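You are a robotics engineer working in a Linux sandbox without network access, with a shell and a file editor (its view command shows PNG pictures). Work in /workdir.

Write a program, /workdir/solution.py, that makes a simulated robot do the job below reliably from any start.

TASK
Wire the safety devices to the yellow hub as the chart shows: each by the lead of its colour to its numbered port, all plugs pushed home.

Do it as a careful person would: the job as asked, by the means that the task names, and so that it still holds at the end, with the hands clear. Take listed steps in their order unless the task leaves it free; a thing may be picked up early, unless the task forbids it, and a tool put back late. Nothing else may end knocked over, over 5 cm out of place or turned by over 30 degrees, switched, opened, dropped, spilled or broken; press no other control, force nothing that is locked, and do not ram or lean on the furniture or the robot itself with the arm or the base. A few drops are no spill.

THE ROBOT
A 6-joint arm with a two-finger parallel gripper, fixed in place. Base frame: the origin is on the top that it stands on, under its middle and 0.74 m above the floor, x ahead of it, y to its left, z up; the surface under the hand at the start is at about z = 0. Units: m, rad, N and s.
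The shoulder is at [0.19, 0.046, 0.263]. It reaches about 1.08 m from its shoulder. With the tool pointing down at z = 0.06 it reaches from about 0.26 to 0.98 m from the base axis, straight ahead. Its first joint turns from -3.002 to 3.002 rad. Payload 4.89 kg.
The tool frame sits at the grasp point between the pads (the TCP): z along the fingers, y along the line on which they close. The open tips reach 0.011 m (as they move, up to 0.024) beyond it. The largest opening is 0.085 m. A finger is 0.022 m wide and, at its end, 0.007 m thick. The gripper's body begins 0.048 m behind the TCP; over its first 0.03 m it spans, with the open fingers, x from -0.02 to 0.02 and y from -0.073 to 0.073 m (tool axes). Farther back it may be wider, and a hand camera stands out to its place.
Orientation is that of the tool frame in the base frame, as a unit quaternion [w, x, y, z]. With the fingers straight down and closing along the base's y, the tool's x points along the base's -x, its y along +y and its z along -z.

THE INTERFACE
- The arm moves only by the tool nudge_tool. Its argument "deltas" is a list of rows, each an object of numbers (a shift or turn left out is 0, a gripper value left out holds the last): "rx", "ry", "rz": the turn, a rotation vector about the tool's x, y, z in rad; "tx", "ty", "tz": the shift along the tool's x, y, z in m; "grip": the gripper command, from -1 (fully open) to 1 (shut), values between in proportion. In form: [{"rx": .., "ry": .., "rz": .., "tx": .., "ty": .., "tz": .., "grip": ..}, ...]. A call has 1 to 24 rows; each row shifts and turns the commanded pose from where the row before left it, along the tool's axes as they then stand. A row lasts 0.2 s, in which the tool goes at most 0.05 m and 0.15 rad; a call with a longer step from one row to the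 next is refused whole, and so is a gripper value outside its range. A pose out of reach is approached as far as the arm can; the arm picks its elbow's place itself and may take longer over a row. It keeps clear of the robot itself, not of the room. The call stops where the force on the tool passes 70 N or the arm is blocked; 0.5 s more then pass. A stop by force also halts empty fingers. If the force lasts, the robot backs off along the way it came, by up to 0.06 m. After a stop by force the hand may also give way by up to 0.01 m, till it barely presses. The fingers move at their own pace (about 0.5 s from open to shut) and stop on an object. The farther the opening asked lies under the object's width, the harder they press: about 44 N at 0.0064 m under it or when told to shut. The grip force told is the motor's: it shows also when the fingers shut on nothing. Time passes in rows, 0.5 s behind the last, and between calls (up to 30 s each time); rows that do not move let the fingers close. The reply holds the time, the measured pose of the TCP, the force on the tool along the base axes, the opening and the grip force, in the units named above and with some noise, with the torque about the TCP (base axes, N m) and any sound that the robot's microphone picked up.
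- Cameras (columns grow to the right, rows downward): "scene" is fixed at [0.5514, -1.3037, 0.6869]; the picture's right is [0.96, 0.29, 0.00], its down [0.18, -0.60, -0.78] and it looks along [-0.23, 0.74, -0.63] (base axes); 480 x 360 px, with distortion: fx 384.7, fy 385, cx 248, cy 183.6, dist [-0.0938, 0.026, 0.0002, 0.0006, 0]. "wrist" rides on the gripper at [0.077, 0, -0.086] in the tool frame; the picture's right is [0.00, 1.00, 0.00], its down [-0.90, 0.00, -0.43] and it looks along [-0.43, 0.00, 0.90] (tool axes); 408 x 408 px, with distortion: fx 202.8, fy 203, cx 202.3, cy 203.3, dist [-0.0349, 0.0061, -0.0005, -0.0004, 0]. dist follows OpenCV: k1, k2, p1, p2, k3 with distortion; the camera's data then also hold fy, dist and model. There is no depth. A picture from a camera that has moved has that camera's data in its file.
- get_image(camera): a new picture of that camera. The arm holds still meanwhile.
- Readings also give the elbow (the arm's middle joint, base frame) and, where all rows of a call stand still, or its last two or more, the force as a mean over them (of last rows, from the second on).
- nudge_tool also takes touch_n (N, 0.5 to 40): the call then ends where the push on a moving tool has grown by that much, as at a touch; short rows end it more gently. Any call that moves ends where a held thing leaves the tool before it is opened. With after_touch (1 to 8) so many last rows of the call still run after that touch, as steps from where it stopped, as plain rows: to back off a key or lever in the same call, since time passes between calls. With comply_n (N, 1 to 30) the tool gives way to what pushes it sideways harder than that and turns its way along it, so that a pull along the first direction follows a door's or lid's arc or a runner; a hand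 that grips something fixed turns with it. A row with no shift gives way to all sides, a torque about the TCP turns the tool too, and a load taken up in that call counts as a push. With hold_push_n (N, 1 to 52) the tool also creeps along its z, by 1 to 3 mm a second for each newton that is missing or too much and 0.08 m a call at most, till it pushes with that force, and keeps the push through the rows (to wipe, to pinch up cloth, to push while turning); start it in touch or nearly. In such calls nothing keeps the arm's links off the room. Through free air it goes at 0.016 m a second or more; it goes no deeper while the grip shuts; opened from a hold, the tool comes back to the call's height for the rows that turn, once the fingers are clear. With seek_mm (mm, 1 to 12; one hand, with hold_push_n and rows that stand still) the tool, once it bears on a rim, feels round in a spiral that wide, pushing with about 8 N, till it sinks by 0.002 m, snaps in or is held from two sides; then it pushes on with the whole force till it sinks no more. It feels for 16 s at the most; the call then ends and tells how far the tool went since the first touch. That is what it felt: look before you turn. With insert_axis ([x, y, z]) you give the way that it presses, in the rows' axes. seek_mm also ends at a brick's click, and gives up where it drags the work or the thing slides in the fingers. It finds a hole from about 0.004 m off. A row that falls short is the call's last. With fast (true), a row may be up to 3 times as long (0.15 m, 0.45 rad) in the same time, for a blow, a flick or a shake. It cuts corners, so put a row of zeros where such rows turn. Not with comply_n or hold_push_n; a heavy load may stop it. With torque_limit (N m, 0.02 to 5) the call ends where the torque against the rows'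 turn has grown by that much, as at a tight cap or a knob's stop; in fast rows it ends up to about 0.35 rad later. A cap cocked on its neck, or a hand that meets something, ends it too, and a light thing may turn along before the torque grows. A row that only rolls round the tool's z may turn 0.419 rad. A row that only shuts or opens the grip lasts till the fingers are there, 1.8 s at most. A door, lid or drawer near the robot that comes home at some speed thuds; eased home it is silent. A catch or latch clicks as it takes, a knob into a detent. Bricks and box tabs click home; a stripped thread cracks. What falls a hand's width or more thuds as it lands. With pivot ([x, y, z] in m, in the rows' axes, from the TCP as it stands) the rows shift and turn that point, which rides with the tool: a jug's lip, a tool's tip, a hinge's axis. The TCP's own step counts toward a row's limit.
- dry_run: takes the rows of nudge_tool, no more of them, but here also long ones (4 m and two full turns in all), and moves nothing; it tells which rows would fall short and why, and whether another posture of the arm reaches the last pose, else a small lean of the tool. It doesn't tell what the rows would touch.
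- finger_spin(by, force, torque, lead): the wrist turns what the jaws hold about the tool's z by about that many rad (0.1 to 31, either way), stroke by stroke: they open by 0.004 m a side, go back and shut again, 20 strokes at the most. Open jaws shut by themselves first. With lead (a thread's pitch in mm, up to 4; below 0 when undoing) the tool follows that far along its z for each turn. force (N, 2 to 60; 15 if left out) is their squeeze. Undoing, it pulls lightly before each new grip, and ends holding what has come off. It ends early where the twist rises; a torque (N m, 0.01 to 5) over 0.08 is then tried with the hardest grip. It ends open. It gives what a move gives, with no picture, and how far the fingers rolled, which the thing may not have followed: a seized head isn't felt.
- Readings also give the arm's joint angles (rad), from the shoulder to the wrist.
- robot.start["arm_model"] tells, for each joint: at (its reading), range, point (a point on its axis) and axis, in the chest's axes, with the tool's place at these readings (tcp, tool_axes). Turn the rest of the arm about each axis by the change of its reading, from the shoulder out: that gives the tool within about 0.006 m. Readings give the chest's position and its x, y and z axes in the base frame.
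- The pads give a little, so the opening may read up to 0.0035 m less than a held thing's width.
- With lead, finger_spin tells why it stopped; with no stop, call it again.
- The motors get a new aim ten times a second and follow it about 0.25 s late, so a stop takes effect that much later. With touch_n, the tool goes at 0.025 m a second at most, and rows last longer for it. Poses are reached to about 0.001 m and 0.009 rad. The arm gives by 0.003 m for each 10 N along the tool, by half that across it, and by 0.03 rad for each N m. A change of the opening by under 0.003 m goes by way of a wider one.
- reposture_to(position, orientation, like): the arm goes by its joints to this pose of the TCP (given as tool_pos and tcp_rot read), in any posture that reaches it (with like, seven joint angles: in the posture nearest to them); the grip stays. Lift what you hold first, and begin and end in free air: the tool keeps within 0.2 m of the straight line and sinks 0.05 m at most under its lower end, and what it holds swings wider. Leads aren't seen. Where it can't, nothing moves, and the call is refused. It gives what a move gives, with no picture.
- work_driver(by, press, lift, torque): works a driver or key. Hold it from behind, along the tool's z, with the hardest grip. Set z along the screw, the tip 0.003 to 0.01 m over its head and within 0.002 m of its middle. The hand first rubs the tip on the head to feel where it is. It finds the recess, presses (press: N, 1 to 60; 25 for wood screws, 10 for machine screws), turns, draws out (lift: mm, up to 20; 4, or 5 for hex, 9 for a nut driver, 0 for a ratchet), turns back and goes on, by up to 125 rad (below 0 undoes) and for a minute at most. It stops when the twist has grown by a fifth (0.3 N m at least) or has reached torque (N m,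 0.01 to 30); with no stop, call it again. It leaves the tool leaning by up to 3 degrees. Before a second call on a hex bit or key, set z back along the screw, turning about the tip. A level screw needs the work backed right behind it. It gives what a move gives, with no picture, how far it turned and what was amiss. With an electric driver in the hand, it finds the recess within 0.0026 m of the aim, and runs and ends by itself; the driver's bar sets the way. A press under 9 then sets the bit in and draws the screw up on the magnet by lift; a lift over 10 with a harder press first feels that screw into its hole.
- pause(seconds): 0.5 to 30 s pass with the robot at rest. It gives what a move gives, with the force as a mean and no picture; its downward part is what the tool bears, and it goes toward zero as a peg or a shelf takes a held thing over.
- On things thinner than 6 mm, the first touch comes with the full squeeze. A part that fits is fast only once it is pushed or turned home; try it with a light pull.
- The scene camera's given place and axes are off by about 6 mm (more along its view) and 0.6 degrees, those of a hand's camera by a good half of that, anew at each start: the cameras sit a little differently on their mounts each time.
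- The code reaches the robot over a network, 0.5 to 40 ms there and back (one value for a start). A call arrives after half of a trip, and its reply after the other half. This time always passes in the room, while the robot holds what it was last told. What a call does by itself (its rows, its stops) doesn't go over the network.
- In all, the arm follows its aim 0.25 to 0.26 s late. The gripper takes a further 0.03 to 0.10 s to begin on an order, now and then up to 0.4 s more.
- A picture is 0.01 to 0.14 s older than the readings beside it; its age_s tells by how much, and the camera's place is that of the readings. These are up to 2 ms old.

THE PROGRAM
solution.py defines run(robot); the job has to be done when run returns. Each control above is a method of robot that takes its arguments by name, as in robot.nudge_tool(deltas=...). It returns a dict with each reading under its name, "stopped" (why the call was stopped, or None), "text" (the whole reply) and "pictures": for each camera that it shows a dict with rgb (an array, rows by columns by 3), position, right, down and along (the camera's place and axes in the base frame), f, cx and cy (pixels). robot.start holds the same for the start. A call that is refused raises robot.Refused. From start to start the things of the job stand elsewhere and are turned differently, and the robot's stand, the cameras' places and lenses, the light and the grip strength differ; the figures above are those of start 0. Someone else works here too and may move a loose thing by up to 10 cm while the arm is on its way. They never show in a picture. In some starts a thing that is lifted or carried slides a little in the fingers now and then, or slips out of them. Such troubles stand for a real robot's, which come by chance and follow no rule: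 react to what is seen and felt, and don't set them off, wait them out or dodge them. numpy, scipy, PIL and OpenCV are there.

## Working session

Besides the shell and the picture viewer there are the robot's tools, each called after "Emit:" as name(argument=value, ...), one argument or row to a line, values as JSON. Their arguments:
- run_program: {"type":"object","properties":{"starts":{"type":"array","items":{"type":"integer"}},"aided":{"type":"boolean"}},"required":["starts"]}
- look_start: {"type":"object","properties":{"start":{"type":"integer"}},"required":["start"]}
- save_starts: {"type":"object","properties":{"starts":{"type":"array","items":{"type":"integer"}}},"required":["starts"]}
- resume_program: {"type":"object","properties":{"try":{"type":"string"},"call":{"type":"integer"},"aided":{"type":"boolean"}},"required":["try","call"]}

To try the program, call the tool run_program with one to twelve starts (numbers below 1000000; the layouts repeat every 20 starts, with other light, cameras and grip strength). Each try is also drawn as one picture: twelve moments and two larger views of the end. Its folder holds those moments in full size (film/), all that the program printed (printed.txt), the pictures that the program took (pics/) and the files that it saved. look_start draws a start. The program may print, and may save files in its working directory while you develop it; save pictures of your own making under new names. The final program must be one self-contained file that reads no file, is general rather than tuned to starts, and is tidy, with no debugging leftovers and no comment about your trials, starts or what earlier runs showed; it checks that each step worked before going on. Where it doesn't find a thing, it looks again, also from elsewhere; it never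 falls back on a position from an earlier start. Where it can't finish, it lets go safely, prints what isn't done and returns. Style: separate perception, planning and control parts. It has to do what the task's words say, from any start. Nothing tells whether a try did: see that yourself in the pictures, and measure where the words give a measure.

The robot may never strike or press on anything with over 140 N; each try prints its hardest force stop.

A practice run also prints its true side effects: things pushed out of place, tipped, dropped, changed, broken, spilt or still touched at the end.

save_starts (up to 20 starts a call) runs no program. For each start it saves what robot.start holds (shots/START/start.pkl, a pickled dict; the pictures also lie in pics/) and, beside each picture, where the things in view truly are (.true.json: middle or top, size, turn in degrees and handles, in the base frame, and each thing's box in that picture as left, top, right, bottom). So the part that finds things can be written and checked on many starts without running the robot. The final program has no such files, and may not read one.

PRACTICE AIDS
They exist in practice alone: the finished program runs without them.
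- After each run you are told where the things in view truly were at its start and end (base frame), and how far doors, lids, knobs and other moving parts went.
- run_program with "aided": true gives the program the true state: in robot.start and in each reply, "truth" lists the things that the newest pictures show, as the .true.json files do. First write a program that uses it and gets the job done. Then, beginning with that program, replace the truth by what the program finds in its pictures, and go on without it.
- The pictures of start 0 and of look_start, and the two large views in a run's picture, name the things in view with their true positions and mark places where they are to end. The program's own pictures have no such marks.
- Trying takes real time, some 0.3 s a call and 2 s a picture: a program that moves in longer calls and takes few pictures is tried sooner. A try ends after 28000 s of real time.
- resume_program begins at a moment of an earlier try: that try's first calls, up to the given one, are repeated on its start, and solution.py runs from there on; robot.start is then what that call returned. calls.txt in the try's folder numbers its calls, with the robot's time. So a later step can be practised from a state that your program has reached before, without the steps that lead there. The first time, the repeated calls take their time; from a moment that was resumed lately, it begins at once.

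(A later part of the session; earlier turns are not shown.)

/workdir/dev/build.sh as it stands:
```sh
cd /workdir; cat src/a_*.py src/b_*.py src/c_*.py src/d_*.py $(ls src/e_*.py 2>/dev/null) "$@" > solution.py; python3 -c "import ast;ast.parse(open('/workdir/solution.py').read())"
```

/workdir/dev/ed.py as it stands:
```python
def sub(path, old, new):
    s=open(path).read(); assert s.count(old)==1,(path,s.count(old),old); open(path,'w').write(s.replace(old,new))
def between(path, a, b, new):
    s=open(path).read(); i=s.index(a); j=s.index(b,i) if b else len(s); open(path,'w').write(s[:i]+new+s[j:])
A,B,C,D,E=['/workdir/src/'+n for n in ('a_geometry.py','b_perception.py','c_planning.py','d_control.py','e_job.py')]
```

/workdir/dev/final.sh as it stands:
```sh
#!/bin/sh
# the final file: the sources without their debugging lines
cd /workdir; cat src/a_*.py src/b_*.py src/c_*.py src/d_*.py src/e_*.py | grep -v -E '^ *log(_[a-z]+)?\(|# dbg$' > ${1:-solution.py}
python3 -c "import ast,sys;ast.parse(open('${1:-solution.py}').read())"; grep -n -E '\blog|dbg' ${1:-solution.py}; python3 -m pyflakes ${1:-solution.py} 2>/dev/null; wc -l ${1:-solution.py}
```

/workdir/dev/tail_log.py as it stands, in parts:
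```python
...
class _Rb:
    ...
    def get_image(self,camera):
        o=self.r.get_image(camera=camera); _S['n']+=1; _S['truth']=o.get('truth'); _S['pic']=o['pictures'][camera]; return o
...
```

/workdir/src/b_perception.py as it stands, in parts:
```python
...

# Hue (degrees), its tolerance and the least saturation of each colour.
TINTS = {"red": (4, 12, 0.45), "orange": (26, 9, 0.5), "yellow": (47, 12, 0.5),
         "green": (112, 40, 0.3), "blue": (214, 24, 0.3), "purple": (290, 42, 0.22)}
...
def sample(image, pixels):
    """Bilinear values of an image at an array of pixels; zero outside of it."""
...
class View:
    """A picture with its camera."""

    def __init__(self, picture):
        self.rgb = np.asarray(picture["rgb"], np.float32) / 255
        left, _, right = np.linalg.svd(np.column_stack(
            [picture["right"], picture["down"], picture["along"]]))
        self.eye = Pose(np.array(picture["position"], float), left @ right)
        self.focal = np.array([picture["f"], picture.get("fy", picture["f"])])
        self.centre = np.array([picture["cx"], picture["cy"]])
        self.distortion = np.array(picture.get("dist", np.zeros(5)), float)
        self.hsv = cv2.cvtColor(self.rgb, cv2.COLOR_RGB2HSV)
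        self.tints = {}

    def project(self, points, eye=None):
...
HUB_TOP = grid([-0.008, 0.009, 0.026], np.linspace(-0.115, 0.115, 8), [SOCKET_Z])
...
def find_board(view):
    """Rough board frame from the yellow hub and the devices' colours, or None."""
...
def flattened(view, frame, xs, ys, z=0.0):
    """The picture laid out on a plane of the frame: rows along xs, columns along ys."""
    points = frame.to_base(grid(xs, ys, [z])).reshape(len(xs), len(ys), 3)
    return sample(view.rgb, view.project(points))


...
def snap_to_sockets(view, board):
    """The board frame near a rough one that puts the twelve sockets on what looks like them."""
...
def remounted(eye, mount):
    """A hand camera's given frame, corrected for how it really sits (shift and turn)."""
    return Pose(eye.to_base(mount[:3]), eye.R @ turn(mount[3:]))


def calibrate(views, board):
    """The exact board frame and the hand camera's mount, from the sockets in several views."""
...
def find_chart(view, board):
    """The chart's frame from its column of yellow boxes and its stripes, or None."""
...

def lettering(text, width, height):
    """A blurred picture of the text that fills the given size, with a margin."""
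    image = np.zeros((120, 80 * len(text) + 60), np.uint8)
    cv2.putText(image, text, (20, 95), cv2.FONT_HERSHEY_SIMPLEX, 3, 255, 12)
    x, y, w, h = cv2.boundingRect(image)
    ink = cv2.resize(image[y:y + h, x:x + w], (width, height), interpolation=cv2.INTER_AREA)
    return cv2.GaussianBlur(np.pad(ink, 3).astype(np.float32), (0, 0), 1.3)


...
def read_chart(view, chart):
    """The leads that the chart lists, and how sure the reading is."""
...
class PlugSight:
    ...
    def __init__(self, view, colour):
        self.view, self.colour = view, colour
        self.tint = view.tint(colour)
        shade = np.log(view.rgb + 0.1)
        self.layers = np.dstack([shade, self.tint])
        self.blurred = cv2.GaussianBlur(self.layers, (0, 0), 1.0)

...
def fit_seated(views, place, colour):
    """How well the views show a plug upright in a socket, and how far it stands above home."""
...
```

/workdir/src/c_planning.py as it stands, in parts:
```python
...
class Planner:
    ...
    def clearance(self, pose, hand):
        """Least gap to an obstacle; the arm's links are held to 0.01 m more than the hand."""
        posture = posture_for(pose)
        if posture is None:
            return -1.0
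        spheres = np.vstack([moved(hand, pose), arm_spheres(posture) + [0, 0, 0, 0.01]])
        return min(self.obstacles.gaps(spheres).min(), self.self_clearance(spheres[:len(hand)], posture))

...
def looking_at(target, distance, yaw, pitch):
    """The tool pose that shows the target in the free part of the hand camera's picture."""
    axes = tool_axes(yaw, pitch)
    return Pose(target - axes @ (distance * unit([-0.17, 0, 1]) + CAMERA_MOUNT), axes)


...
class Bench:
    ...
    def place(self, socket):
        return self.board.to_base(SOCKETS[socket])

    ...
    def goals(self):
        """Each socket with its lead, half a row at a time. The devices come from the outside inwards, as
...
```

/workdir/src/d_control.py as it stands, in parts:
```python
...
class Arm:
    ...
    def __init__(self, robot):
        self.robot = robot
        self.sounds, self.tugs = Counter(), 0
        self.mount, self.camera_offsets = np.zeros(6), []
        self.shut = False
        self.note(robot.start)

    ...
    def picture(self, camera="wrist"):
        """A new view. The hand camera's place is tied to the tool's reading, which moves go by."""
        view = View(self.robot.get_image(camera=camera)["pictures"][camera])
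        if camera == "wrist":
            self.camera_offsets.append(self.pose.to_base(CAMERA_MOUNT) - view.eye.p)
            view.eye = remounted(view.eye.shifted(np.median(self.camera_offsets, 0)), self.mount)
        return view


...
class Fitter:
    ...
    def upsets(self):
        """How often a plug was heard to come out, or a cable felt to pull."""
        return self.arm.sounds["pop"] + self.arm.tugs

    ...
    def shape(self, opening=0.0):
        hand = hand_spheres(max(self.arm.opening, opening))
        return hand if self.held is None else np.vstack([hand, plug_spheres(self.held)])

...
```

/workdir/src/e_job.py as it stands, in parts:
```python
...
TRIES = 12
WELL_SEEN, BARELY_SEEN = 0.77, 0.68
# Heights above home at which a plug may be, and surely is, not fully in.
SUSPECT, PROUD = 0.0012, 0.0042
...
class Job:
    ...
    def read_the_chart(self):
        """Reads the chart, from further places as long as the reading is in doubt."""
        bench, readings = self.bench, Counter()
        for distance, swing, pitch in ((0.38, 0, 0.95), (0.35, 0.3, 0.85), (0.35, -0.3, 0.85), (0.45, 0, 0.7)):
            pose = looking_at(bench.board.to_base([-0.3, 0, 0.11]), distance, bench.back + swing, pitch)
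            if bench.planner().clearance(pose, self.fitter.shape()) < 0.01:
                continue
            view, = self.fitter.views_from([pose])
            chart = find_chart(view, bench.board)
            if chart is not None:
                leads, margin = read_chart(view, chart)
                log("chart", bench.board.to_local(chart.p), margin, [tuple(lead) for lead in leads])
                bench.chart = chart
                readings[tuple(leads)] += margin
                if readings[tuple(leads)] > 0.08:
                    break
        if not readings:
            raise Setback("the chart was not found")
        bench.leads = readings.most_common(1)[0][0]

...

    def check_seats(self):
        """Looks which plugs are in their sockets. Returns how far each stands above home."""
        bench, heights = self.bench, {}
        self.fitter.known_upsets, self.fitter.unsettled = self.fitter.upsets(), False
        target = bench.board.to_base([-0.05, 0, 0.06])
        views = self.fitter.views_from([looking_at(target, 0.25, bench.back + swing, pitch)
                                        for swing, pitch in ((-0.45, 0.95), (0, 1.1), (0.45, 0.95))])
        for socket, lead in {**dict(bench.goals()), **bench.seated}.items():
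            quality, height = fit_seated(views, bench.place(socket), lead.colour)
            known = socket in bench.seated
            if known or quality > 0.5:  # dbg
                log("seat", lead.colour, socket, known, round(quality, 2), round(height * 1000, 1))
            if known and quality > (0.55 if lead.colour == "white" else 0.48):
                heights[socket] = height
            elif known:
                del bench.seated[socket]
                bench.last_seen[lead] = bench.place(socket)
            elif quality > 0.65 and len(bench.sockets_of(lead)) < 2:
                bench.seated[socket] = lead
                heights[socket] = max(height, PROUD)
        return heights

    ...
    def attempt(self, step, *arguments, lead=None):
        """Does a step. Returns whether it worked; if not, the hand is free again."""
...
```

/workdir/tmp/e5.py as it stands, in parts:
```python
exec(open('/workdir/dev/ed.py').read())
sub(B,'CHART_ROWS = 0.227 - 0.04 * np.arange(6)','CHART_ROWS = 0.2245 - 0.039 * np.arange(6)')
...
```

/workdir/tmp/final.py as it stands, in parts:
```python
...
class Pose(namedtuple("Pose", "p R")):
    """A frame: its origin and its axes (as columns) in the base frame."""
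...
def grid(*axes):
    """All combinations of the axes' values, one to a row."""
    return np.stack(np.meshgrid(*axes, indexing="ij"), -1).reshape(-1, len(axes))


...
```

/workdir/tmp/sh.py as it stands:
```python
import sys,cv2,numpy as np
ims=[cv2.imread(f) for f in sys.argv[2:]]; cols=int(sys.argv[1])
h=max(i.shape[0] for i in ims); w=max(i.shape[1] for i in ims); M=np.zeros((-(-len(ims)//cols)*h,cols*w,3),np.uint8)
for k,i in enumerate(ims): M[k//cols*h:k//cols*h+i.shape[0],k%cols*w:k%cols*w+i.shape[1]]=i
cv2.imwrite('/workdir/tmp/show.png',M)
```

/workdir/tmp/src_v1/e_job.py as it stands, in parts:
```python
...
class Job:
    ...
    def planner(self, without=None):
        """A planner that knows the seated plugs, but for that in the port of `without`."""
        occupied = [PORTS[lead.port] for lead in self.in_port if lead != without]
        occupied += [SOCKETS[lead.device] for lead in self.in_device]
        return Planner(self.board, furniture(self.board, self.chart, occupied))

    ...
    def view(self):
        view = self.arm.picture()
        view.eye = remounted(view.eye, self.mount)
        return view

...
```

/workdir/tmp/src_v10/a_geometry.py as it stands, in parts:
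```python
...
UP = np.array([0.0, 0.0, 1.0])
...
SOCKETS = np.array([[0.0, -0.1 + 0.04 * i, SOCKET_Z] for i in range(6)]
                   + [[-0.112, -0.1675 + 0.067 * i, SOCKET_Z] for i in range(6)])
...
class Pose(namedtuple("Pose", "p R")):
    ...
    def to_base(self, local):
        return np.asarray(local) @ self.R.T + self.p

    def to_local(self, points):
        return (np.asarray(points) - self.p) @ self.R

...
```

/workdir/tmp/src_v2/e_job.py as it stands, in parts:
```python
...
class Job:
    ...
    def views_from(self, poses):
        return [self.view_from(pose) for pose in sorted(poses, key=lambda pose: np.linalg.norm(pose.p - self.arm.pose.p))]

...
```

View /workdir/tmp/show_a.png

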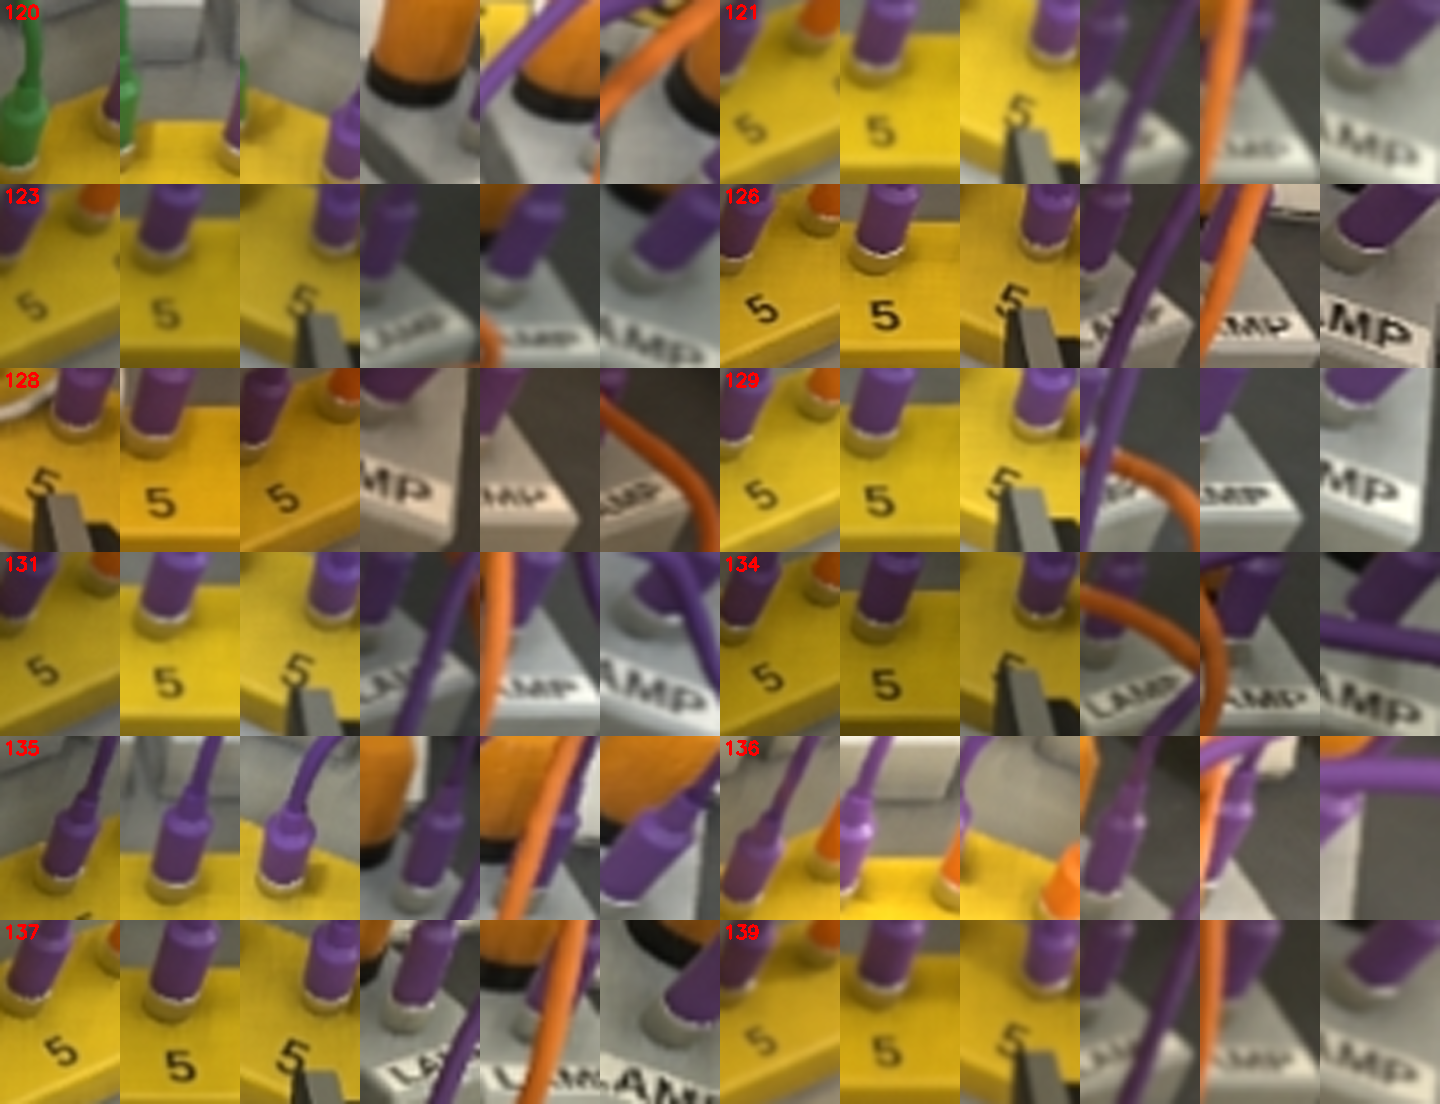

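View /workdir/tmp/show.png

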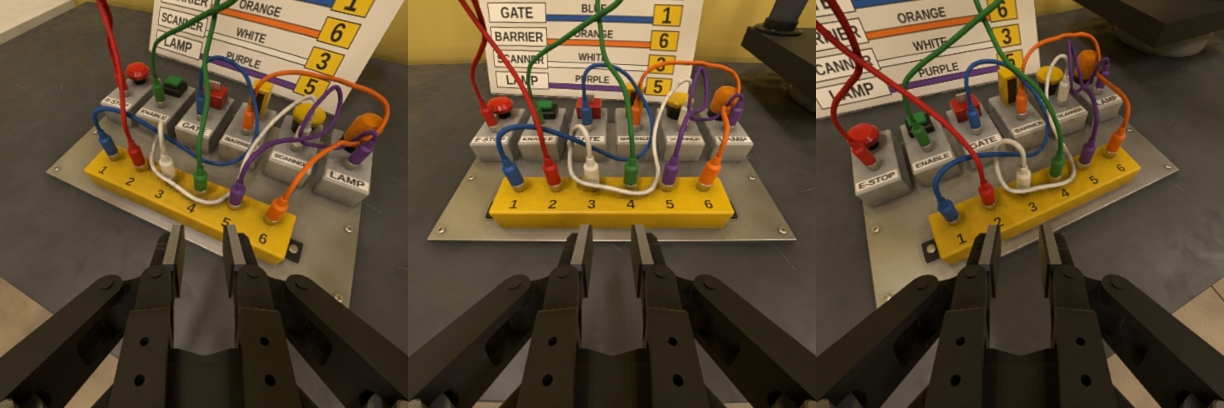

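```bash
cd /workdir; cat > dev/seats.py <<'EOF'
# offline: calibrate from a try's first pictures, then score the seats in each triple of checking views
import glob,cv2,sys,json,os,numpy as np
def log(*a): pass
exec(open('/workdir/src/a_geometry.py').read()); exec(open('/workdir/src/b_perception.py').read())
COL={0:'blue',1:'red',2:'white',3:'green',4:'purple',5:'orange',6:'red',7:'green',8:'blue',9:'orange',10:'white',11:'purple'}
def load(p):
    j=json.load(open(p[:-3]+'json')); j['rgb']=cv2.imread(p)[:,:,::-1]; v=View(j); v.n=int(os.path.basename(p).split('_')[0]); return v
def files(d): return sorted(glob.glob(d+'/pics/*wrist.png'),key=lambda p:int(os.path.basename(p).split('_')[0]))
def cal(d):
    f=[p for p in files(d) if not os.path.basename(p).startswith('000')]
    V=[load(p) for p in f[:5]]
    b=snap_to_sockets(V[0],find_board(V[0])); b,m,a=calibrate(V,b)
    return f,b,m,a
def triples(f,b,m):
    eyes=[json.load(open(p[:-3]+'json'))['position'] for p in f]
    L=b.to_local(np.array(eyes)); out=[]
    def near(q): return abs(np.linalg.norm(q-[-0.05,0,0.06])-0.25)<0.012 and q[0]>0.1
    i=6
    while i<len(f)-2:
        if all(near(L[i+k]) for k in range(3)):
            V=[load(p) for p in f[i:i+3]]
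            for v in V: v.eye=remounted(v.eye,m)
            out.append(V); i+=3
        else: i+=1
    return out
if __name__=='__main__':
    for d in sorted(glob.glob('/workdir/runs/'+sys.argv[1])):
        f,b,m,a=cal(d); T=triples(f,b,m)
        print(d[-12:],round(a,2),len(T))
        for V in T[-int(sys.argv[2]):]:
            r=[fit_seated(V,b.to_base(SOCKETS[s]),COL[s]) for s in range(12)]
            px=[sample(v.hsv,v.project(b.to_base(SOCKETS[s]+0.02*UP))[None])[0] for v in V for s in (2,10)]
            print(V[0].n,' '.join('%.2f/%.1f'%(q,h*1000) for q,h in r),'| S',*['%.2f'%p[1] for p in px],'V',*['%.2f'%p[2] for p in px])
EOF
python3 dev/seats.py 045_start128 30; python3 dev/seats.py '045_start*' 1 | grep -v start
```

```text
045_start128 0.97 16
328 0.26/11.0 0.27/3.0 0.54/2.5 0.27/-2.0 0.64/0.0 0.87/-1.5 0.85/0.0 0.30/-0.5 0.24/0.0 0.87/0.0 0.70/-2.0 0.86/1.0 | S 0.40 0.36 0.38 0.32 0.39 0.25 V 0.62 0.65 0.69 0.76 0.70 0.65
477 0.35/0.5 0.25/-1.0 0.56/1.0 0.27/4.5 0.67/1.5 0.87/0.0 0.85/0.5 0.31/-0.5 0.87/1.0 0.86/0.5 0.69/-2.0 0.84/0.5 | S 0.37 0.31 0.40 0.32 0.39 0.35 V 0.68 0.71 0.71 0.74 0.68 0.67
657 0.77/1.0 0.88/1.0 0.51/0.0 0.86/1.0 0.70/1.5 0.87/-1.0 0.87/-0.5 0.87/0.5 0.88/1.0 0.87/0.5 0.70/0.5 0.83/1.0 | S 0.37 0.37 0.39 0.32 0.37 0.31 V 0.68 0.64 0.66 0.65 0.68 0.63
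676 0.78/0.5 0.89/0.5 0.53/2.0 0.85/0.5 0.71/1.5 0.87/0.0 0.88/-0.5 0.87/0.5 0.88/1.0 0.86/-0.5 0.68/0.0 0.85/0.5 | S 0.37 0.31 0.37 0.32 0.35 0.36 V 0.68 0.67 0.67 0.68 0.70 0.67
864 0.77/0.5 0.89/1.5 0.50/0.5 0.86/1.0 0.71/1.5 0.87/0.0 0.87/0.0 0.86/0.5 0.88/1.5 0.86/0.0 0.73/-2.0 0.84/0.5 | S 0.37 0.35 0.39 0.30 0.38 0.33 V 0.63 0.57 0.71 0.72 0.67 0.66
1063 0.76/1.0 0.90/1.5 0.54/2.0 0.86/1.0 0.72/1.0 0.87/-0.5 0.87/0.0 0.86/0.5 0.88/1.0 0.86/0.0 0.63/-2.0 0.80/1.5 | S 0.35 0.34 0.41 0.26 0.39 0.36 V 0.67 0.67 0.65 0.61 0.63 0.58
1172 0.76/1.0 0.89/1.5 0.53/0.5 0.86/1.0 0.75/2.0 0.87/-1.0 0.88/-0.5 0.87/0.5 0.87/1.0 0.81/-0.5 0.60/-1.0 0.82/2.0 | S 0.37 0.36 0.38 0.36 0.39 0.26 V 0.71 0.62 0.69 0.69 0.68 0.64
1205 0.77/0.5 0.89/1.5 0.54/-2.0 0.86/0.5 0.74/2.5 0.87/0.0 0.87/0.5 0.86/0.5 0.89/1.0 0.82/0.5 0.55/0.0 0.82/1.5 | S 0.36 0.40 0.39 0.45 0.39 0.36 V 0.72 0.34 0.62 0.34 0.75 0.67
1223 0.79/1.0 0.89/1.0 0.53/-2.0 0.86/0.5 0.72/2.5 0.86/0.0 0.88/0.0 0.86/0.5 0.88/1.0 0.84/-0.5 0.52/0.0 0.82/2.0 | S 0.38 0.39 0.39 0.33 0.37 0.39 V 0.64 0.60 0.65 0.38 0.67 0.32
1372 0.78/0.0 0.89/1.0 0.54/2.0 0.86/1.0 0.75/2.0 0.87/-1.0 0.88/0.0 0.86/1.0 0.87/1.0 0.83/-0.5 0.54/0.0 0.82/1.5 | S 0.37 0.39 0.40 0.34 0.39 0.38 V 0.73 0.35 0.71 0.41 0.65 0.58
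1381 0.78/1.0 0.89/1.5 0.53/-2.0 0.86/1.0 0.73/2.5 0.87/0.0 0.88/-0.5 0.86/0.5 0.87/1.0 0.84/-0.5 0.55/-0.5 0.82/2.0 | S 0.38 0.37 0.40 0.36 0.36 0.38 V 0.68 0.60 0.65 0.37 0.69 0.33
1399 0.78/1.5 0.88/1.5 0.54/1.5 0.86/1.5 0.74/2.5 0.87/0.0 0.87/0.0 0.87/1.0 0.87/1.0 0.84/0.5 0.53/-0.5 0.82/1.5 | S 0.37 0.39 0.43 0.42 0.39 0.39 V 0.73 0.35 0.67 0.33 0.63 0.55
1441 0.77/0.0 0.89/1.0 0.55/2.0 0.86/0.5 0.73/2.0 0.86/0.0 0.87/0.0 0.86/0.5 0.86/1.0 0.85/-0.5 0.56/-2.0 0.83/1.0 | S 0.37 0.39 0.39 0.26 0.35 0.42 V 0.68 0.59 0.68 0.51 0.72 0.27
1651 0.78/1.0 0.89/1.0 0.52/-1.5 0.85/1.0 0.74/2.0 0.87/-0.5 0.88/0.0 0.86/1.0 0.87/1.5 0.84/0.5 0.58/-2.0 0.82/1.0 | S 0.37 0.37 0.40 0.24 0.38 0.41 V 0.65 0.60 0.61 0.49 0.69 0.27
1660 0.78/1.0 0.89/0.5 0.52/1.5 0.86/1.0 0.73/2.0 0.87/0.0 0.87/-0.5 0.86/0.5 0.87/1.0 0.84/0.5 0.58/0.5 0.83/1.0 | S 0.37 0.44 0.42 0.28 0.39 0.36 V 0.70 0.28 0.66 0.49 0.67 0.61
1678 0.78/1.0 0.90/1.0 0.55/-1.5 0.86/1.0 0.73/1.5 0.87/0.0 0.87/0.0 0.86/0.5 0.87/1.0 0.85/-0.5 0.55/0.0 0.83/1.0 | S 0.38 0.42 0.41 0.29 0.38 0.35 V 0.68 0.27 0.71 0.47 0.64 0.57
474 0.89/0.5 0.90/0.5 0.83/0.5 0.88/-0.5 0.83/-0.5 0.88/-1.0 0.89/0.0 0.88/0.0 0.84/0.5 0.91/0.0 0.87/-1.0 0.88/0.5 | S 0.23 0.17 0.25 0.14 0.17 0.49 V 0.74 0.72 0.84 0.85 0.86 0.50
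751 0.84/1.0 0.84/1.0 0.80/0.0 0.84/0.0 0.78/1.0 0.84/-0.5 0.86/0.0 0.81/1.5 0.80/1.0 0.86/1.0 0.84/-1.0 0.84/0.5 | S 0.24 0.20 0.23 0.15 0.17 0.14 V 0.78 0.72 0.80 0.74 0.95 0.75
605 0.84/0.0 0.84/-0.5 0.80/-1.0 0.84/0.0 0.78/-1.5 0.85/-1.0 0.86/0.5 0.79/0.5 0.81/-0.5 0.55/-1.5 0.80/0.5 0.87/0.5 | S 0.17 0.17 0.22 0.11 0.14 0.10 V 0.64 0.59 0.60 0.61 0.70 0.60
494 0.87/-1.0 0.92/-1.0 0.71/-0.5 0.88/-1.0 0.82/-0.5 0.89/0.0 0.84/0.5 0.84/0.5 0.68/0.5 0.77/1.0 0.87/-1.5 0.90/0.0 | S 0.34 0.27 0.31 0.21 0.23 0.21 V 0.67 0.64 0.74 0.76 0.74 0.66
1678 0.78/1.0 0.90/1.0 0.55/-1.5 0.86/1.0 0.73/1.5 0.87/0.0 0.87/0.0 0.86/0.5 0.87/1.0 0.85/-0.5 0.55/0.0 0.83/1.0 | S 0.38 0.42 0.41 0.29 0.38 0.35 V 0.68 0.27 0.71 0.47 0.64 0.57
508 0.89/0.5 0.91/0.5 0.85/-1.5 0.88/-0.5 0.86/0.5 0.88/0.0 0.90/-0.5 0.83/-1.0 0.80/0.5 0.75/0.0 0.80/-0.5 0.89/0.5 | S 0.22 0.19 0.20 0.42 0.16 0.14 V 0.77 0.71 0.76 0.63 0.88 0.78
482 0.86/0.0 0.87/-0.5 0.83/-1.5 0.87/-0.5 0.83/0.5 0.87/0.0 0.87/0.0 0.87/1.0 0.88/1.0 0.77/0.0 0.86/-0.5 0.82/0.5 | S 0.17 0.15 0.22 0.11 0.11 0.10 V 0.58 0.56 0.72 0.73 0.79 0.65
564 0.84/1.0 0.86/0.5 0.72/0.0 0.88/-0.5 0.79/0.5 0.88/-0.5 0.88/0.5 0.89/0.0 0.88/1.0 0.90/-0.5 0.75/-1.0 0.78/1.0 | S 0.33 0.51 0.31 0.20 0.19 0.22 V 0.58 0.33 0.50 0.53 0.55 0.49
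467 0.89/-0.5 0.89/-0.5 0.83/0.0 0.89/-1.0 0.86/-0.5 0.89/-1.0 0.90/-1.0 0.84/-0.5 0.87/0.5 0.91/-0.5 0.84/-0.5 0.88/-0.5 | S 0.16 0.17 0.22 0.11 0.15 0.10 V 0.71 0.70 0.71 0.75 0.80 0.82
503 0.87/0.0 0.89/-0.5 0.83/0.0 0.86/2.5 0.81/0.5 0.87/-1.5 0.88/-0.5 0.84/0.0 0.85/1.0 0.90/-0.5 0.86/-0.5 0.84/0.5 | S 0.31 0.25 0.17 0.21 0.14 0.20 V 0.90 0.89 1.00 0.96 1.00 0.91
464 0.91/0.0 0.92/0.0 0.86/-2.0 0.89/-0.5 0.86/-0.5 0.90/-1.0 0.90/-0.5 0.86/0.0 0.85/0.5 0.89/0.0 0.88/-1.0 0.92/0.0 | S 0.25 0.25 0.26 0.19 0.17 0.44 V 0.81 0.70 0.70 0.71 0.81 0.45
551 0.84/1.0 0.86/0.0 0.83/1.0 0.83/0.5 0.77/0.0 0.85/-0.5 0.81/0.0 0.83/0.0 0.77/1.0 0.87/0.5 0.72/0.0 0.85/1.0 | S 0.34 0.31 0.25 0.28 0.21 0.23 V 0.66 0.63 0.75 0.66 0.90 0.68
```

```bash
cd /workdir; cat > tmp/wb.py <<'EOF'
exec(open('/workdir/dev/seats.py').read().split("if __name__")[0])
import pickle
from multiprocessing import Pool
def one(d):
    try:
        f,b,m,a=cal(d); T=triples(f,b,m)
        v=load(f[5]); v.eye=remounted(v.eye,m); ch=find_chart(v,b)
        flat=flattened(v,ch,np.arange(-0.2,0.2,0.004),np.arange(0.02,0.29,0.004)).reshape(-1,3)
        return d,tuple(b),m,tuple(ch),flat,[x.n for x in T[-1]],f[5]
    except Exception as e:
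        return None
D=[d for r in ('045','037','035','032','027') for d in sorted(glob.glob('/workdir/runs/%s_*'%r)) if os.path.isdir(d+'/pics')]
cv2.setNumThreads(1)
with Pool(4) as p: R=[r for r in p.map(one,D) if r]
pickle.dump(R,open('/workdir/tmp/wb.pk','wb')); print(len(D),len(R))
EOF
nproc; time python3 tmp/wb.py; cat > tmp/wb2.py <<'EOF'
exec(open('/workdir/dev/seats.py').read().split("if __name__")[0])
import pickle
R=pickle.load(open('/workdir/tmp/wb.pk','rb'))
rows=[]
for d,b,m,ch,flat,ns,f5 in R:
    b=Pose(*b); V=[load(d+'/pics/%03d_wrist.png'%n) for n in ns]
    for v in V: v.eye=remounted(v.eye,m)
    br=flat[flat[:,2]>np.median(flat[:,2])]; paper=np.median(br,0)
    def col(s): return np.median([sample(v.rgb,v.project(b.to_base(SOCKETS[s]+h*UP))[None])[0] for v in V for h in (0.016,0.02,0.024)],0)
    rows.append((d[-12:],paper,np.array([col(s) for s in range(6)]),np.median(sample(V[1].rgb,V[1].project(b.to_base(HUB_TOP[8:]))),0)))
P=np.array([r[1] for r in rows]); rat=P/P[:,1:2]
print('paper',np.percentile(P,[0,10,50,90,100],0).round(2).tolist()); print('ratio',np.percentile(rat,[0,10,50,90,100],0).round(3).tolist())
typ=np.median(rat,0)
def hsv(c): return cv2.cvtColor(np.float32(c)[None],cv2.COLOR_RGB2HSV)[0]
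for k,name in enumerate(['blue','red','white','green','purple','orange','hub']):
    C=np.array([r[2][k] if k<6 else r[3] for r in rows])
    for lab,c in (('raw',C),('bal',C*typ/rat)):
        h=hsv(c); h[:,0]=(h[:,0]+20)%360-20
        print(name,lab,'H',np.percentile(h[:,0],[0,5,50,95,100]).round(0),'S',np.percentile(h[:,1],[0,5,50,95,100]).round(2))
EOF
python3 tmp/wb2.py
```

```text
2
59 58
paper [[0.68, 0.66, 0.57], [0.73, 0.71, 0.61], [0.82, 0.79, 0.71], [0.93, 0.88, 0.8], [0.97, 0.98, 0.95]]
ratio [[0.971, 1.0, 0.809], [0.994, 1.0, 0.855], [1.025, 1.0, 0.887], [1.069, 1.0, 0.93], [1.142, 1.0, 0.971]]
blue raw H [210. 212. 217. 220. 221.] S [0.47 0.53 0.59 0.65 0.67]
blue bal H [209. 214. 217. 220. 220.] S [0.47 0.51 0.6  0.64 0.65]
red raw H [ 6.  7.  8. 10. 11.] S [0.8  0.84 0.87 0.9  0.92]
red bal H [ 6.  7.  9. 10. 11.] S [0.83 0.85 0.87 0.9  0.9 ]
white raw H [ 34.  37.  46.  59. 298.] S [0.07 0.12 0.19 0.31 0.79]
white bal H [ 40.  42.  46.  51. 282.] S [0.13 0.15 0.2  0.27 0.79]
green raw H [ 92.  97. 103. 109. 112.] S [0.54 0.56 0.61 0.66 0.69]
green bal H [ 96.  99. 104. 108. 109.] S [0.55 0.57 0.61 0.66 0.69]
purple raw H [ 36. 279. 295. 317. 323.] S [0.33 0.38 0.41 0.45 0.48]
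purple bal H [ 44. 287. 296. 306. 309.] S [0.23 0.38 0.4  0.43 0.45]
orange raw H [24. 25. 27. 28. 29.] S [0.88 0.9  0.93 0.95 0.97]
orange bal H [26. 26. 27. 28. 29.] S [0.9  0.91 0.93 0.95 0.96]
hub raw H [43. 45. 48. 50. 51.] S [0.82 0.84 0.87 0.9  0.91]
hub bal H [47. 48. 48. 49. 49.] S [0.81 0.84 0.87 0.89 0.9 ]
real	0m33.800s
user	0m59.972s
sys	0m3.999s
```

```bash
cd /workdir; cat > tmp/e1.py <<'EOF'
exec(open('/workdir/dev/ed.py').read())
sub(B,'''# Hue (degrees), its tolerance and the least saturation of each colour.
''','''# How white paper looks in a balanced picture; then each colour's hue (degrees), its tolerance and
# the least saturation.
PAPER = np.array([1.025, 1.0, 0.887])
''')
sub(B,'''    def __init__(self, picture):
        self.rgb = np.asarray(picture["rgb"], np.float32) / 255
''','''    def __init__(self, picture, gains=1.0):
''')
sub(B,'''        self.hsv = cv2.cvtColor(self.rgb, cv2.COLOR_RGB2HSV)
        self.tints = {}
''','''        self.raw = np.asarray(picture["rgb"], np.float32) / 255
        self.balance(gains)

    def balance(self, gains):
        """Sets the gains for red, green and blue."""
        self.rgb = self.raw * np.asarray(gains, np.float32)
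        self.hsv = cv2.cvtColor(self.rgb, cv2.COLOR_RGB2HSV)
        self.tints = {}
''')
sub(B,'''def lettering(''','''def paper_gains(view, chart):
    """Gains that undo the camera's colour cast, from the chart's paper where it is not overexposed."""
    points = grid(np.arange(-0.2, 0.2, 0.004), np.arange(0.02, 0.29, 0.004), [0])
    colours = sample(view.raw, view.project(chart.to_base(points)))
    paper = colours[(colours[:, 2] > np.median(colours[:, 2])) & (colours.max(1) < 0.99)]
    if len(paper) < 200:
        return np.ones(3)
    return PAPER * np.median(paper[:, 1]) / np.median(paper, 0)


def lettering(''')
sub(D,'''        self.mount, self.camera_offsets = np.zeros(6), []
''','''        self.mount, self.camera_offsets, self.gains = np.zeros(6), [], np.ones(3)
''')
sub(D,'''View(self.robot.get_image(camera=camera)["pictures"][camera])''','''View(self.robot.get_image(camera=camera)["pictures"][camera], self.gains if camera == "wrist" else 1)''')
sub(E,'''            if chart is not None:
                leads, margin''','''            if chart is not None:
                self.arm.gains = paper_gains(view, chart)
                view.balance(self.arm.gains)
                leads, margin''')
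sub(E,'''[tuple(lead) for lead in leads])''','''self.arm.gains, [tuple(lead) for lead in leads])''')
EOF
python3 tmp/e1.py; cat > tmp/wb3.py <<'EOF'
exec(open('/workdir/dev/seats.py').read().split("if __name__")[0])
import pickle
R=pickle.load(open('/workdir/tmp/wb.pk','rb'))
Q=[];M=[]
for d,b,m,ch,flat,ns,f5 in R:
    b=Pose(*b); ch=Pose(*ch); V=[load(d+'/pics/%03d_wrist.png'%n) for n in ns]; c=load(f5)
    for v in V+[c]: v.eye=remounted(v.eye,m)
    g=paper_gains(c,ch); row=[]; mm=[]
    for gains in (1,g):
        for v in V+[c]: v.balance(gains)
        row.append([fit_seated(V,b.to_base(SOCKETS[s]),COL[s]) for s in range(12)])
        L,mg=read_chart(c,ch); ok=all(COL[l.device]==l.colour==COL[l.port] for l in L); mm.append(mg*(1 if ok else -1))
    row=np.array(row); Q.append(row); M.append(mm)
    if row[:,:,0].min()<0.68 or np.abs(g-1).max()>0.075: print(d[-12:],g.round(2),[(s,*row[:,s,0].round(2).tolist()) for s in range(12) if row[:,s,0].min()<0.7 or s==2])
Q=np.array(Q); M=np.array(M)
for k in (0,1):
    print('q5',np.percentile(Q[:,k,:,0],5,0).round(2),'h',np.percentile(Q[:,k,:,1]*1000,[1,5,50,95,99]).round(1),'margin',np.sort(M[:,k])[:5].round(3))
EOF
python3 tmp/wb3.py; grep -h ' seat ' runs/0{27,32,35,37}_*/log.txt | awk '$6=="True" && $7<0.62{printf "%s:%s:%s ", $4,$5,$7}'
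```

```text
045_start123 [1.01 1.   0.99] [(2, 0.8, 0.8), (9, 0.55, 0.56)]
045_start126 [0.95 1.   1.03] [(2, 0.71, 0.77), (8, 0.68, 0.69)]
045_start128 [0.9 1.  1.1] [(2, 0.55, 0.77), (10, 0.55, 0.66)]
045_start139 [0.96 1.   1.09] [(2, 0.83, 0.85)]
037_start105 [1.02 1.   0.92] [(2, 0.88, 0.85)]
037_start111 [0.95 1.   1.06] [(2, 0.79, 0.84), (10, 0.57, 0.62)]
/035_start80 [0.92 1.   1.05] [(2, 0.38, 0.42), (4, 0.35, 0.35), (10, 0.42, 0.42), (11, 0.34, 0.34)]
/035_start83 [1.   1.   0.98] [(2, 0.86, 0.85), (9, 0.64, 0.64)]
/032_start69 [1.   1.   1.02] [(2, 0.78, 0.78), (9, 0.55, 0.55)]
/027_start49 [0.99 1.   1.03] [(2, 0.31, 0.31), (9, 0.62, 0.61)]
q5 [0.8  0.82 0.66 0.84 0.74 0.84 0.81 0.77 0.72 0.63 0.7  0.78] h [-2.  -1.   0.   1.   1.5] margin [0.082 0.098 0.099 0.104 0.116]
q5 [0.8  0.82 0.71 0.84 0.77 0.84 0.8  0.77 0.74 0.63 0.74 0.78] h [-1.5 -1.   0.   1.   1.5] margin [0.082 0.098 0.099 0.104 0.116]
white:10:0.5 purple:4:0.54 purple:4:0.52 orange:9:0.55 purple:4:0.58 purple:4:0.54 white:2:0.6 white:2:0.39 orange:5:0.45 white:10:0.55 white:10:0.57 
```

```bash
cd /workdir; cat > tmp/e1.py <<'EOF'
exec(open('/workdir/dev/ed.py').read())
between(E,'    def check_seats(self):','''            known = socket in bench.seated''','''    def look_at_seats(self, expected):
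        """Fits the expected plug in each socket. Where a seated one is hard to see, it looks from elsewhere too."""
        bench, fitter = self.bench, self.fitter
        target = bench.board.to_base([-0.05, 0, 0.06])
        views = fitter.views_from([looking_at(target, 0.25, bench.back + swing, pitch)
                                   for swing, pitch in ((-0.45, 0.95), (0, 1.1), (0.45, 0.95))])
        fits = {socket: fit_seated(views, bench.place(socket), lead.colour) for socket, lead in expected.items()}
        doubtful = [socket for socket in bench.seated if fits[socket][0] < PLAINLY_SEATED]
        if doubtful:
            log("doubt", [(socket, round(fits[socket][0], 2)) for socket in doubtful])
            poses = [looking_at(target, 0.28, bench.back + swing, pitch)
                     for swing, pitch in ((-0.8, 0.9), (-0.22, 0.75), (0.22, 0.75), (0.8, 0.9))]
            views += fitter.views_from([p for p in poses if bench.planner().clearance(p, fitter.shape()) > 0.02])
        return fits | {socket: fit_seated(views, bench.place(socket), expected[socket].colour) for socket in doubtful}

    def check_seats(self):
        """Looks which plugs are in their sockets. Returns how far each stands above home."""
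        bench, heights = self.bench, {}
        self.fitter.known_upsets, self.fitter.unsettled = self.fitter.upsets(), False
        expected = dict(bench.goals()) | bench.seated
        for socket, (quality, height) in self.look_at_seats(expected).items():
            lead = expected[socket]
''')
sub(E,'WELL_SEEN, BARELY_SEEN = 0.77, 0.68\n','WELL_SEEN, BARELY_SEEN, PLAINLY_SEATED = 0.77, 0.68, 0.62\n')
EOF
python3 tmp/e1.py; python3 --version; grep -n -A22 'def check_seats' src/e_job.py
cat > tmp/resume_do.py <<'EOF'
import builtins
G=job.check_seats.__func__.__globals__
job.read_the_chart()
G['PLAINLY_SEATED']=0.99
bench.seated.update({0:L['blue'],1:L['red'],3:L['green'],6:L['red'],7:L['green'],8:L['white']})
job.attempt(job.check_seats)
EOF
sh dev/build.sh dev/tail_log.py dev/tail_resume.py
```

```text
Python 3.13.15
180:    def check_seats(self):
181-        """Looks which plugs are in their sockets. Returns how far each stands above home."""
182-        bench, heights = self.bench, {}
183-        self.fitter.known_upsets, self.fitter.unsettled = self.fitter.upsets(), False
184-        expected = dict(bench.goals()) | bench.seated
185-        for socket, (quality, height) in self.look_at_seats(expected).items():
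186-            lead = expected[socket]
187-            known = socket in bench.seated
188-            if known or quality > 0.5:  # dbg
189-                log("seat", lead.colour, socket, known, round(quality, 2), round(height * 1000, 1))
190-            if known and quality > (0.55 if lead.colour == "white" else 0.48):
191-                heights[socket] = height
192-            elif known:
193-                del bench.seated[socket]
194-                bench.last_seen[lead] = bench.place(socket)
195-            elif quality > 0.65 and len(bench.sockets_of(lead)) < 2:
196-                bench.seated[socket] = lead
197-                heights[socket] = max(height, PROUD)
198-        return heights
199-
200-    def settle(self, least):
201-        """Pushes home the plugs that seem to stand at least this much too high, and looks again."""
202-        pushed = set()
```

Emit:
resume_program(
  try="037_start111",
  call=597,
)

```text
start 111: the program ran to its end; ended at 1339 s after 24 calls; force stops 0; side effects: none; picture: runs/046_start111/film.png
truly, at the start (base frame, m): red lead middle [0.799, -0.392, 0.003]; red plug middle [0.881, -0.321, 0.007], turned 122.0 degrees; red plug middle [0.858, -0.286, 0.007], turned 122.0 degrees; green lead middle [0.443, -0.045, 0.021]; green plug middle [0.538, 0.015, 0.007], turned 137.0 degrees; green plug middle [0.507, 0.043, 0.007], turned 137.0 degrees; blue lead middle [0.727, -0.315, 0.003]; blue plug middle [0.823, -0.253, 0.007], turned 122.0 degrees; blue plug middle [0.801, -0.217, 0.007], turned 122.0 degrees; orange lead middle [0.265, 0.118, 0.003]; orange plug middle [0.333, 0.216, 0.007], turned 155.0 degrees; orange plug middle [0.295, 0.234, 0.007], turned 155.0 degrees;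 white lead middle [0.68, -0.43, 0.003]; white plug middle [0.784, -0.37, 0.007], turned 130.0 degrees; white plug middle [0.757, -0.338, 0.007], turned 130.0 degrees; purple lead middle [0.287, -0.034, 0.003]
truly, at the end (base frame, m): red lead middle [0.798, -0.392, 0.003]; red plug middle [0.881, -0.321, 0.007], turned 122.0 degrees; red plug middle [0.858, -0.286, 0.007], turned 123.0 degrees; green lead middle [0.545, -0.112, 0.041]; green plug middle [0.515, -0.012, 0.008], turned -162.0 degrees; green plug middle [0.573, -0.02, 0.01], turned 156.0 degrees; blue lead middle [0.726, -0.313, 0.003]; blue plug middle [0.822, -0.252, 0.007], turned 116.0 degrees; blue plug middle [0.801, -0.217, 0.007], turned 122.0 degrees; orange lead middle [0.414, -0.147, 0.095]; orange plug middle [0.464, -0.209, 0.055], turned 135.0 degrees; orange plug middle [0.496, -0.083, 0.055], turned 179.0 degrees; white lead middle [0.487, -0.12, 0.135]; white plug middle [0.417, -0.161, 0.055], turned 90.0 degrees; white plug middle [0.581, -0.168, 0.055], turned 135.0 degrees; purple lead middle [0.338, -0.095, 0.118]
```

```bash
cd /workdir; cut -c1-250 runs/046_start111/log.txt; python3 tmp/sh.py 4 $(ls runs/046_start111/pics/*wrist.png | tail -8)
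```

```text
1285.2 p1 chart [-0.2437 -0.0576  0.0004] 0.1636354923248291 [0.9534 1.     1.0597] [('red', 6, 1), ('green', 7, 3), ('blue', 8, 0), ('orange', 9, 5), ('white', 10, 2), ('purple', 11, 4)]
1310.1 p4 doubt [(11, 0.78), (9, 0.86), (10, 0.87), (2, 0.83), (5, 0.89), (4, 0.27), (0, 0.25), (1, 0.24), (3, 0.26), (6, 0.35), (7, 0.3), (8, 0.34)]
1339.3 p8 seat purple 11 True 0.87 0.0
1339.3 p8 seat orange 9 True 0.9 0.5
1339.3 p8 seat white 10 True 0.87 -2.0
1339.3 p8 seat white 2 True 0.84 -1.0
1339.3 p8 seat orange 5 True 0.89 1.0
1339.3 p8 seat purple 4 True 0.29 -1.0
1339.3 p8 seat red 6 True 0.34 -0.5
1339.3 p8 seat white 8 True 0.44 0.5
1339.3 p8 seat green 7 True 0.28 -0.5
1339.3 p8 seat green 3 True 0.28 3.0
1339.3 p8 seat blue 0 True 0.25 -2.0
1339.3 p8 seat red 1 True 0.26 -2.0
```

View /workdir/tmp/show.png

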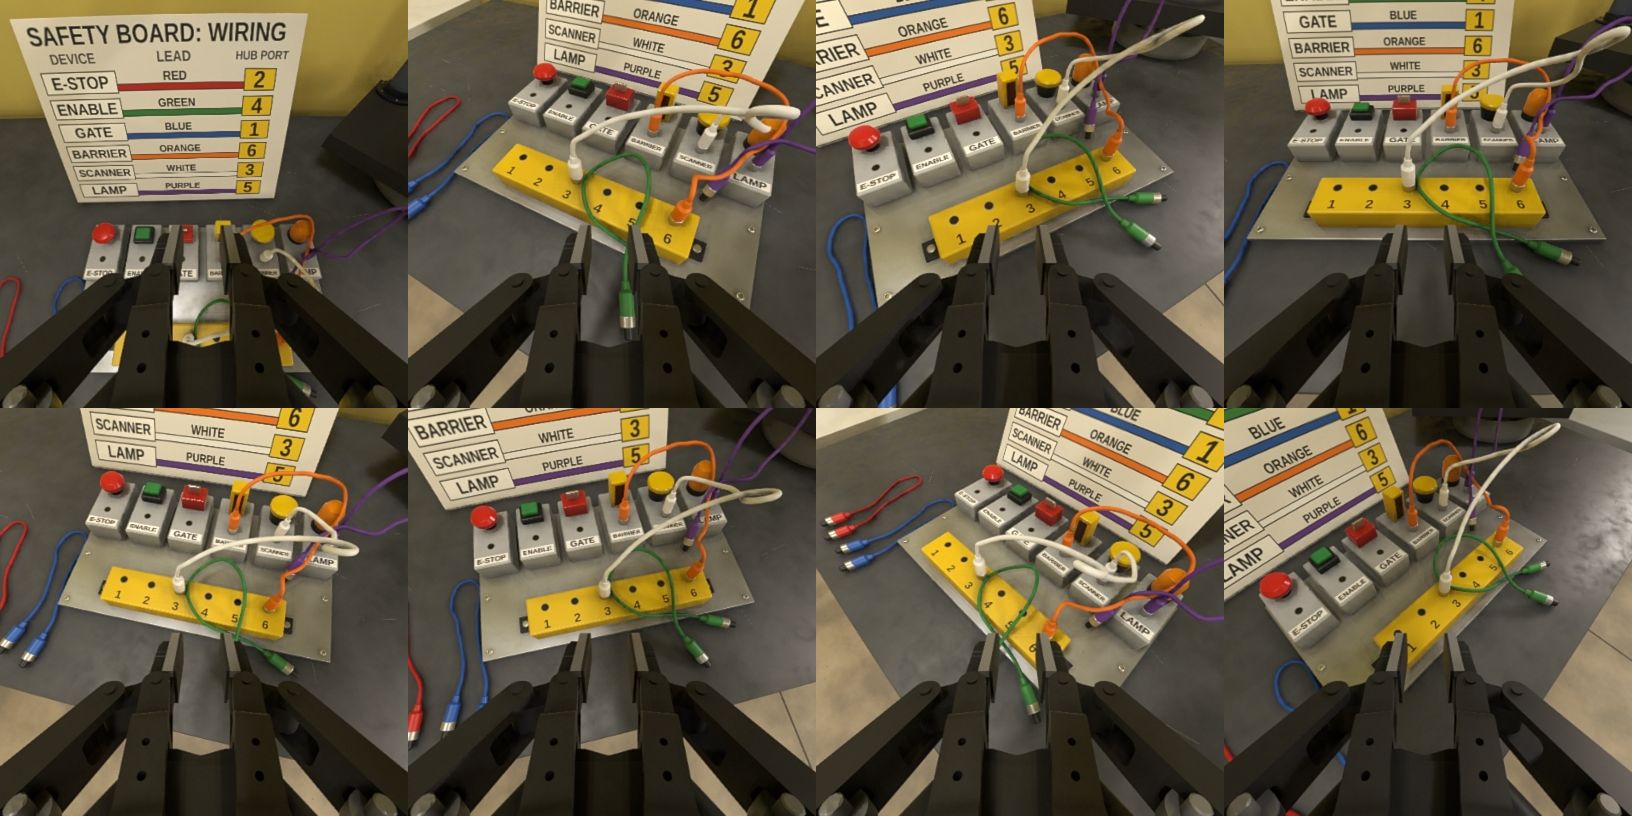

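```bash
cd /workdir; cp -r src tmp/src_v11; sh dev/build.sh && timeout 300 python3 dev/t_logic.py 'range(1,20,9)' 0.004 2>&1 | tail -4; sh dev/final.sh; awk 'length>120{print FNR": "length}' solution.py; cp solution.py tmp/final_v11.py
```

```text
  File "<string>", line 1891, in read_the_chart
  File "<string>", line 445, in paper_gains
AttributeError: 'V' object has no attribute 'raw'
19 0 sim 15 real 0 pics 7 unreach 0 {} 
586:        shade = np.log(view.rgb + 0.1)
636:        return np.exp(weights @ np.log(np.maximum(values, 0) + 0.06) / weights.sum())
2119 solution.py
```

```bash
cd /workdir; grep -n -E "class V\b|read_chart|find_chart" dev/t_logic.py | cut -c1-220
```

```text
57:class V:
67:find_chart=lambda v,b:W.c
68:read_chart=lambda v,c:(LEADS,0.2)
```

```bash
cd /workdir; sed -i 's/^find_chart=lambda v,b:W.c$/find_chart=lambda v,b:W.c; paper_gains=lambda v,c:np.ones(3); V.balance=lambda s,g:None/' dev/t_logic.py; sh dev/build.sh && timeout 400 python3 dev/t_logic.py 'range(1,20,6)' 0.004 2>&1 | tail -4; sh dev/final.sh; cmp solution.py tmp/final_v11.py && echo same
```

```text
1 12 sim 807 real 8 pics 121 unreach 0 {} 
7 12 sim 604 real 5 pics 100 unreach 0 {} 
13 12 sim 710 real 9 pics 126 unreach 0 {'put down [-0.01  0.26  0.01]': 1} 
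19 12 sim 640 real 4 pics 98 unreach 0 {} 
586:        shade = np.log(view.rgb + 0.1)
636:        return np.exp(weights @ np.log(np.maximum(values, 0) + 0.06) / weights.sum())
2119 solution.py
same
```

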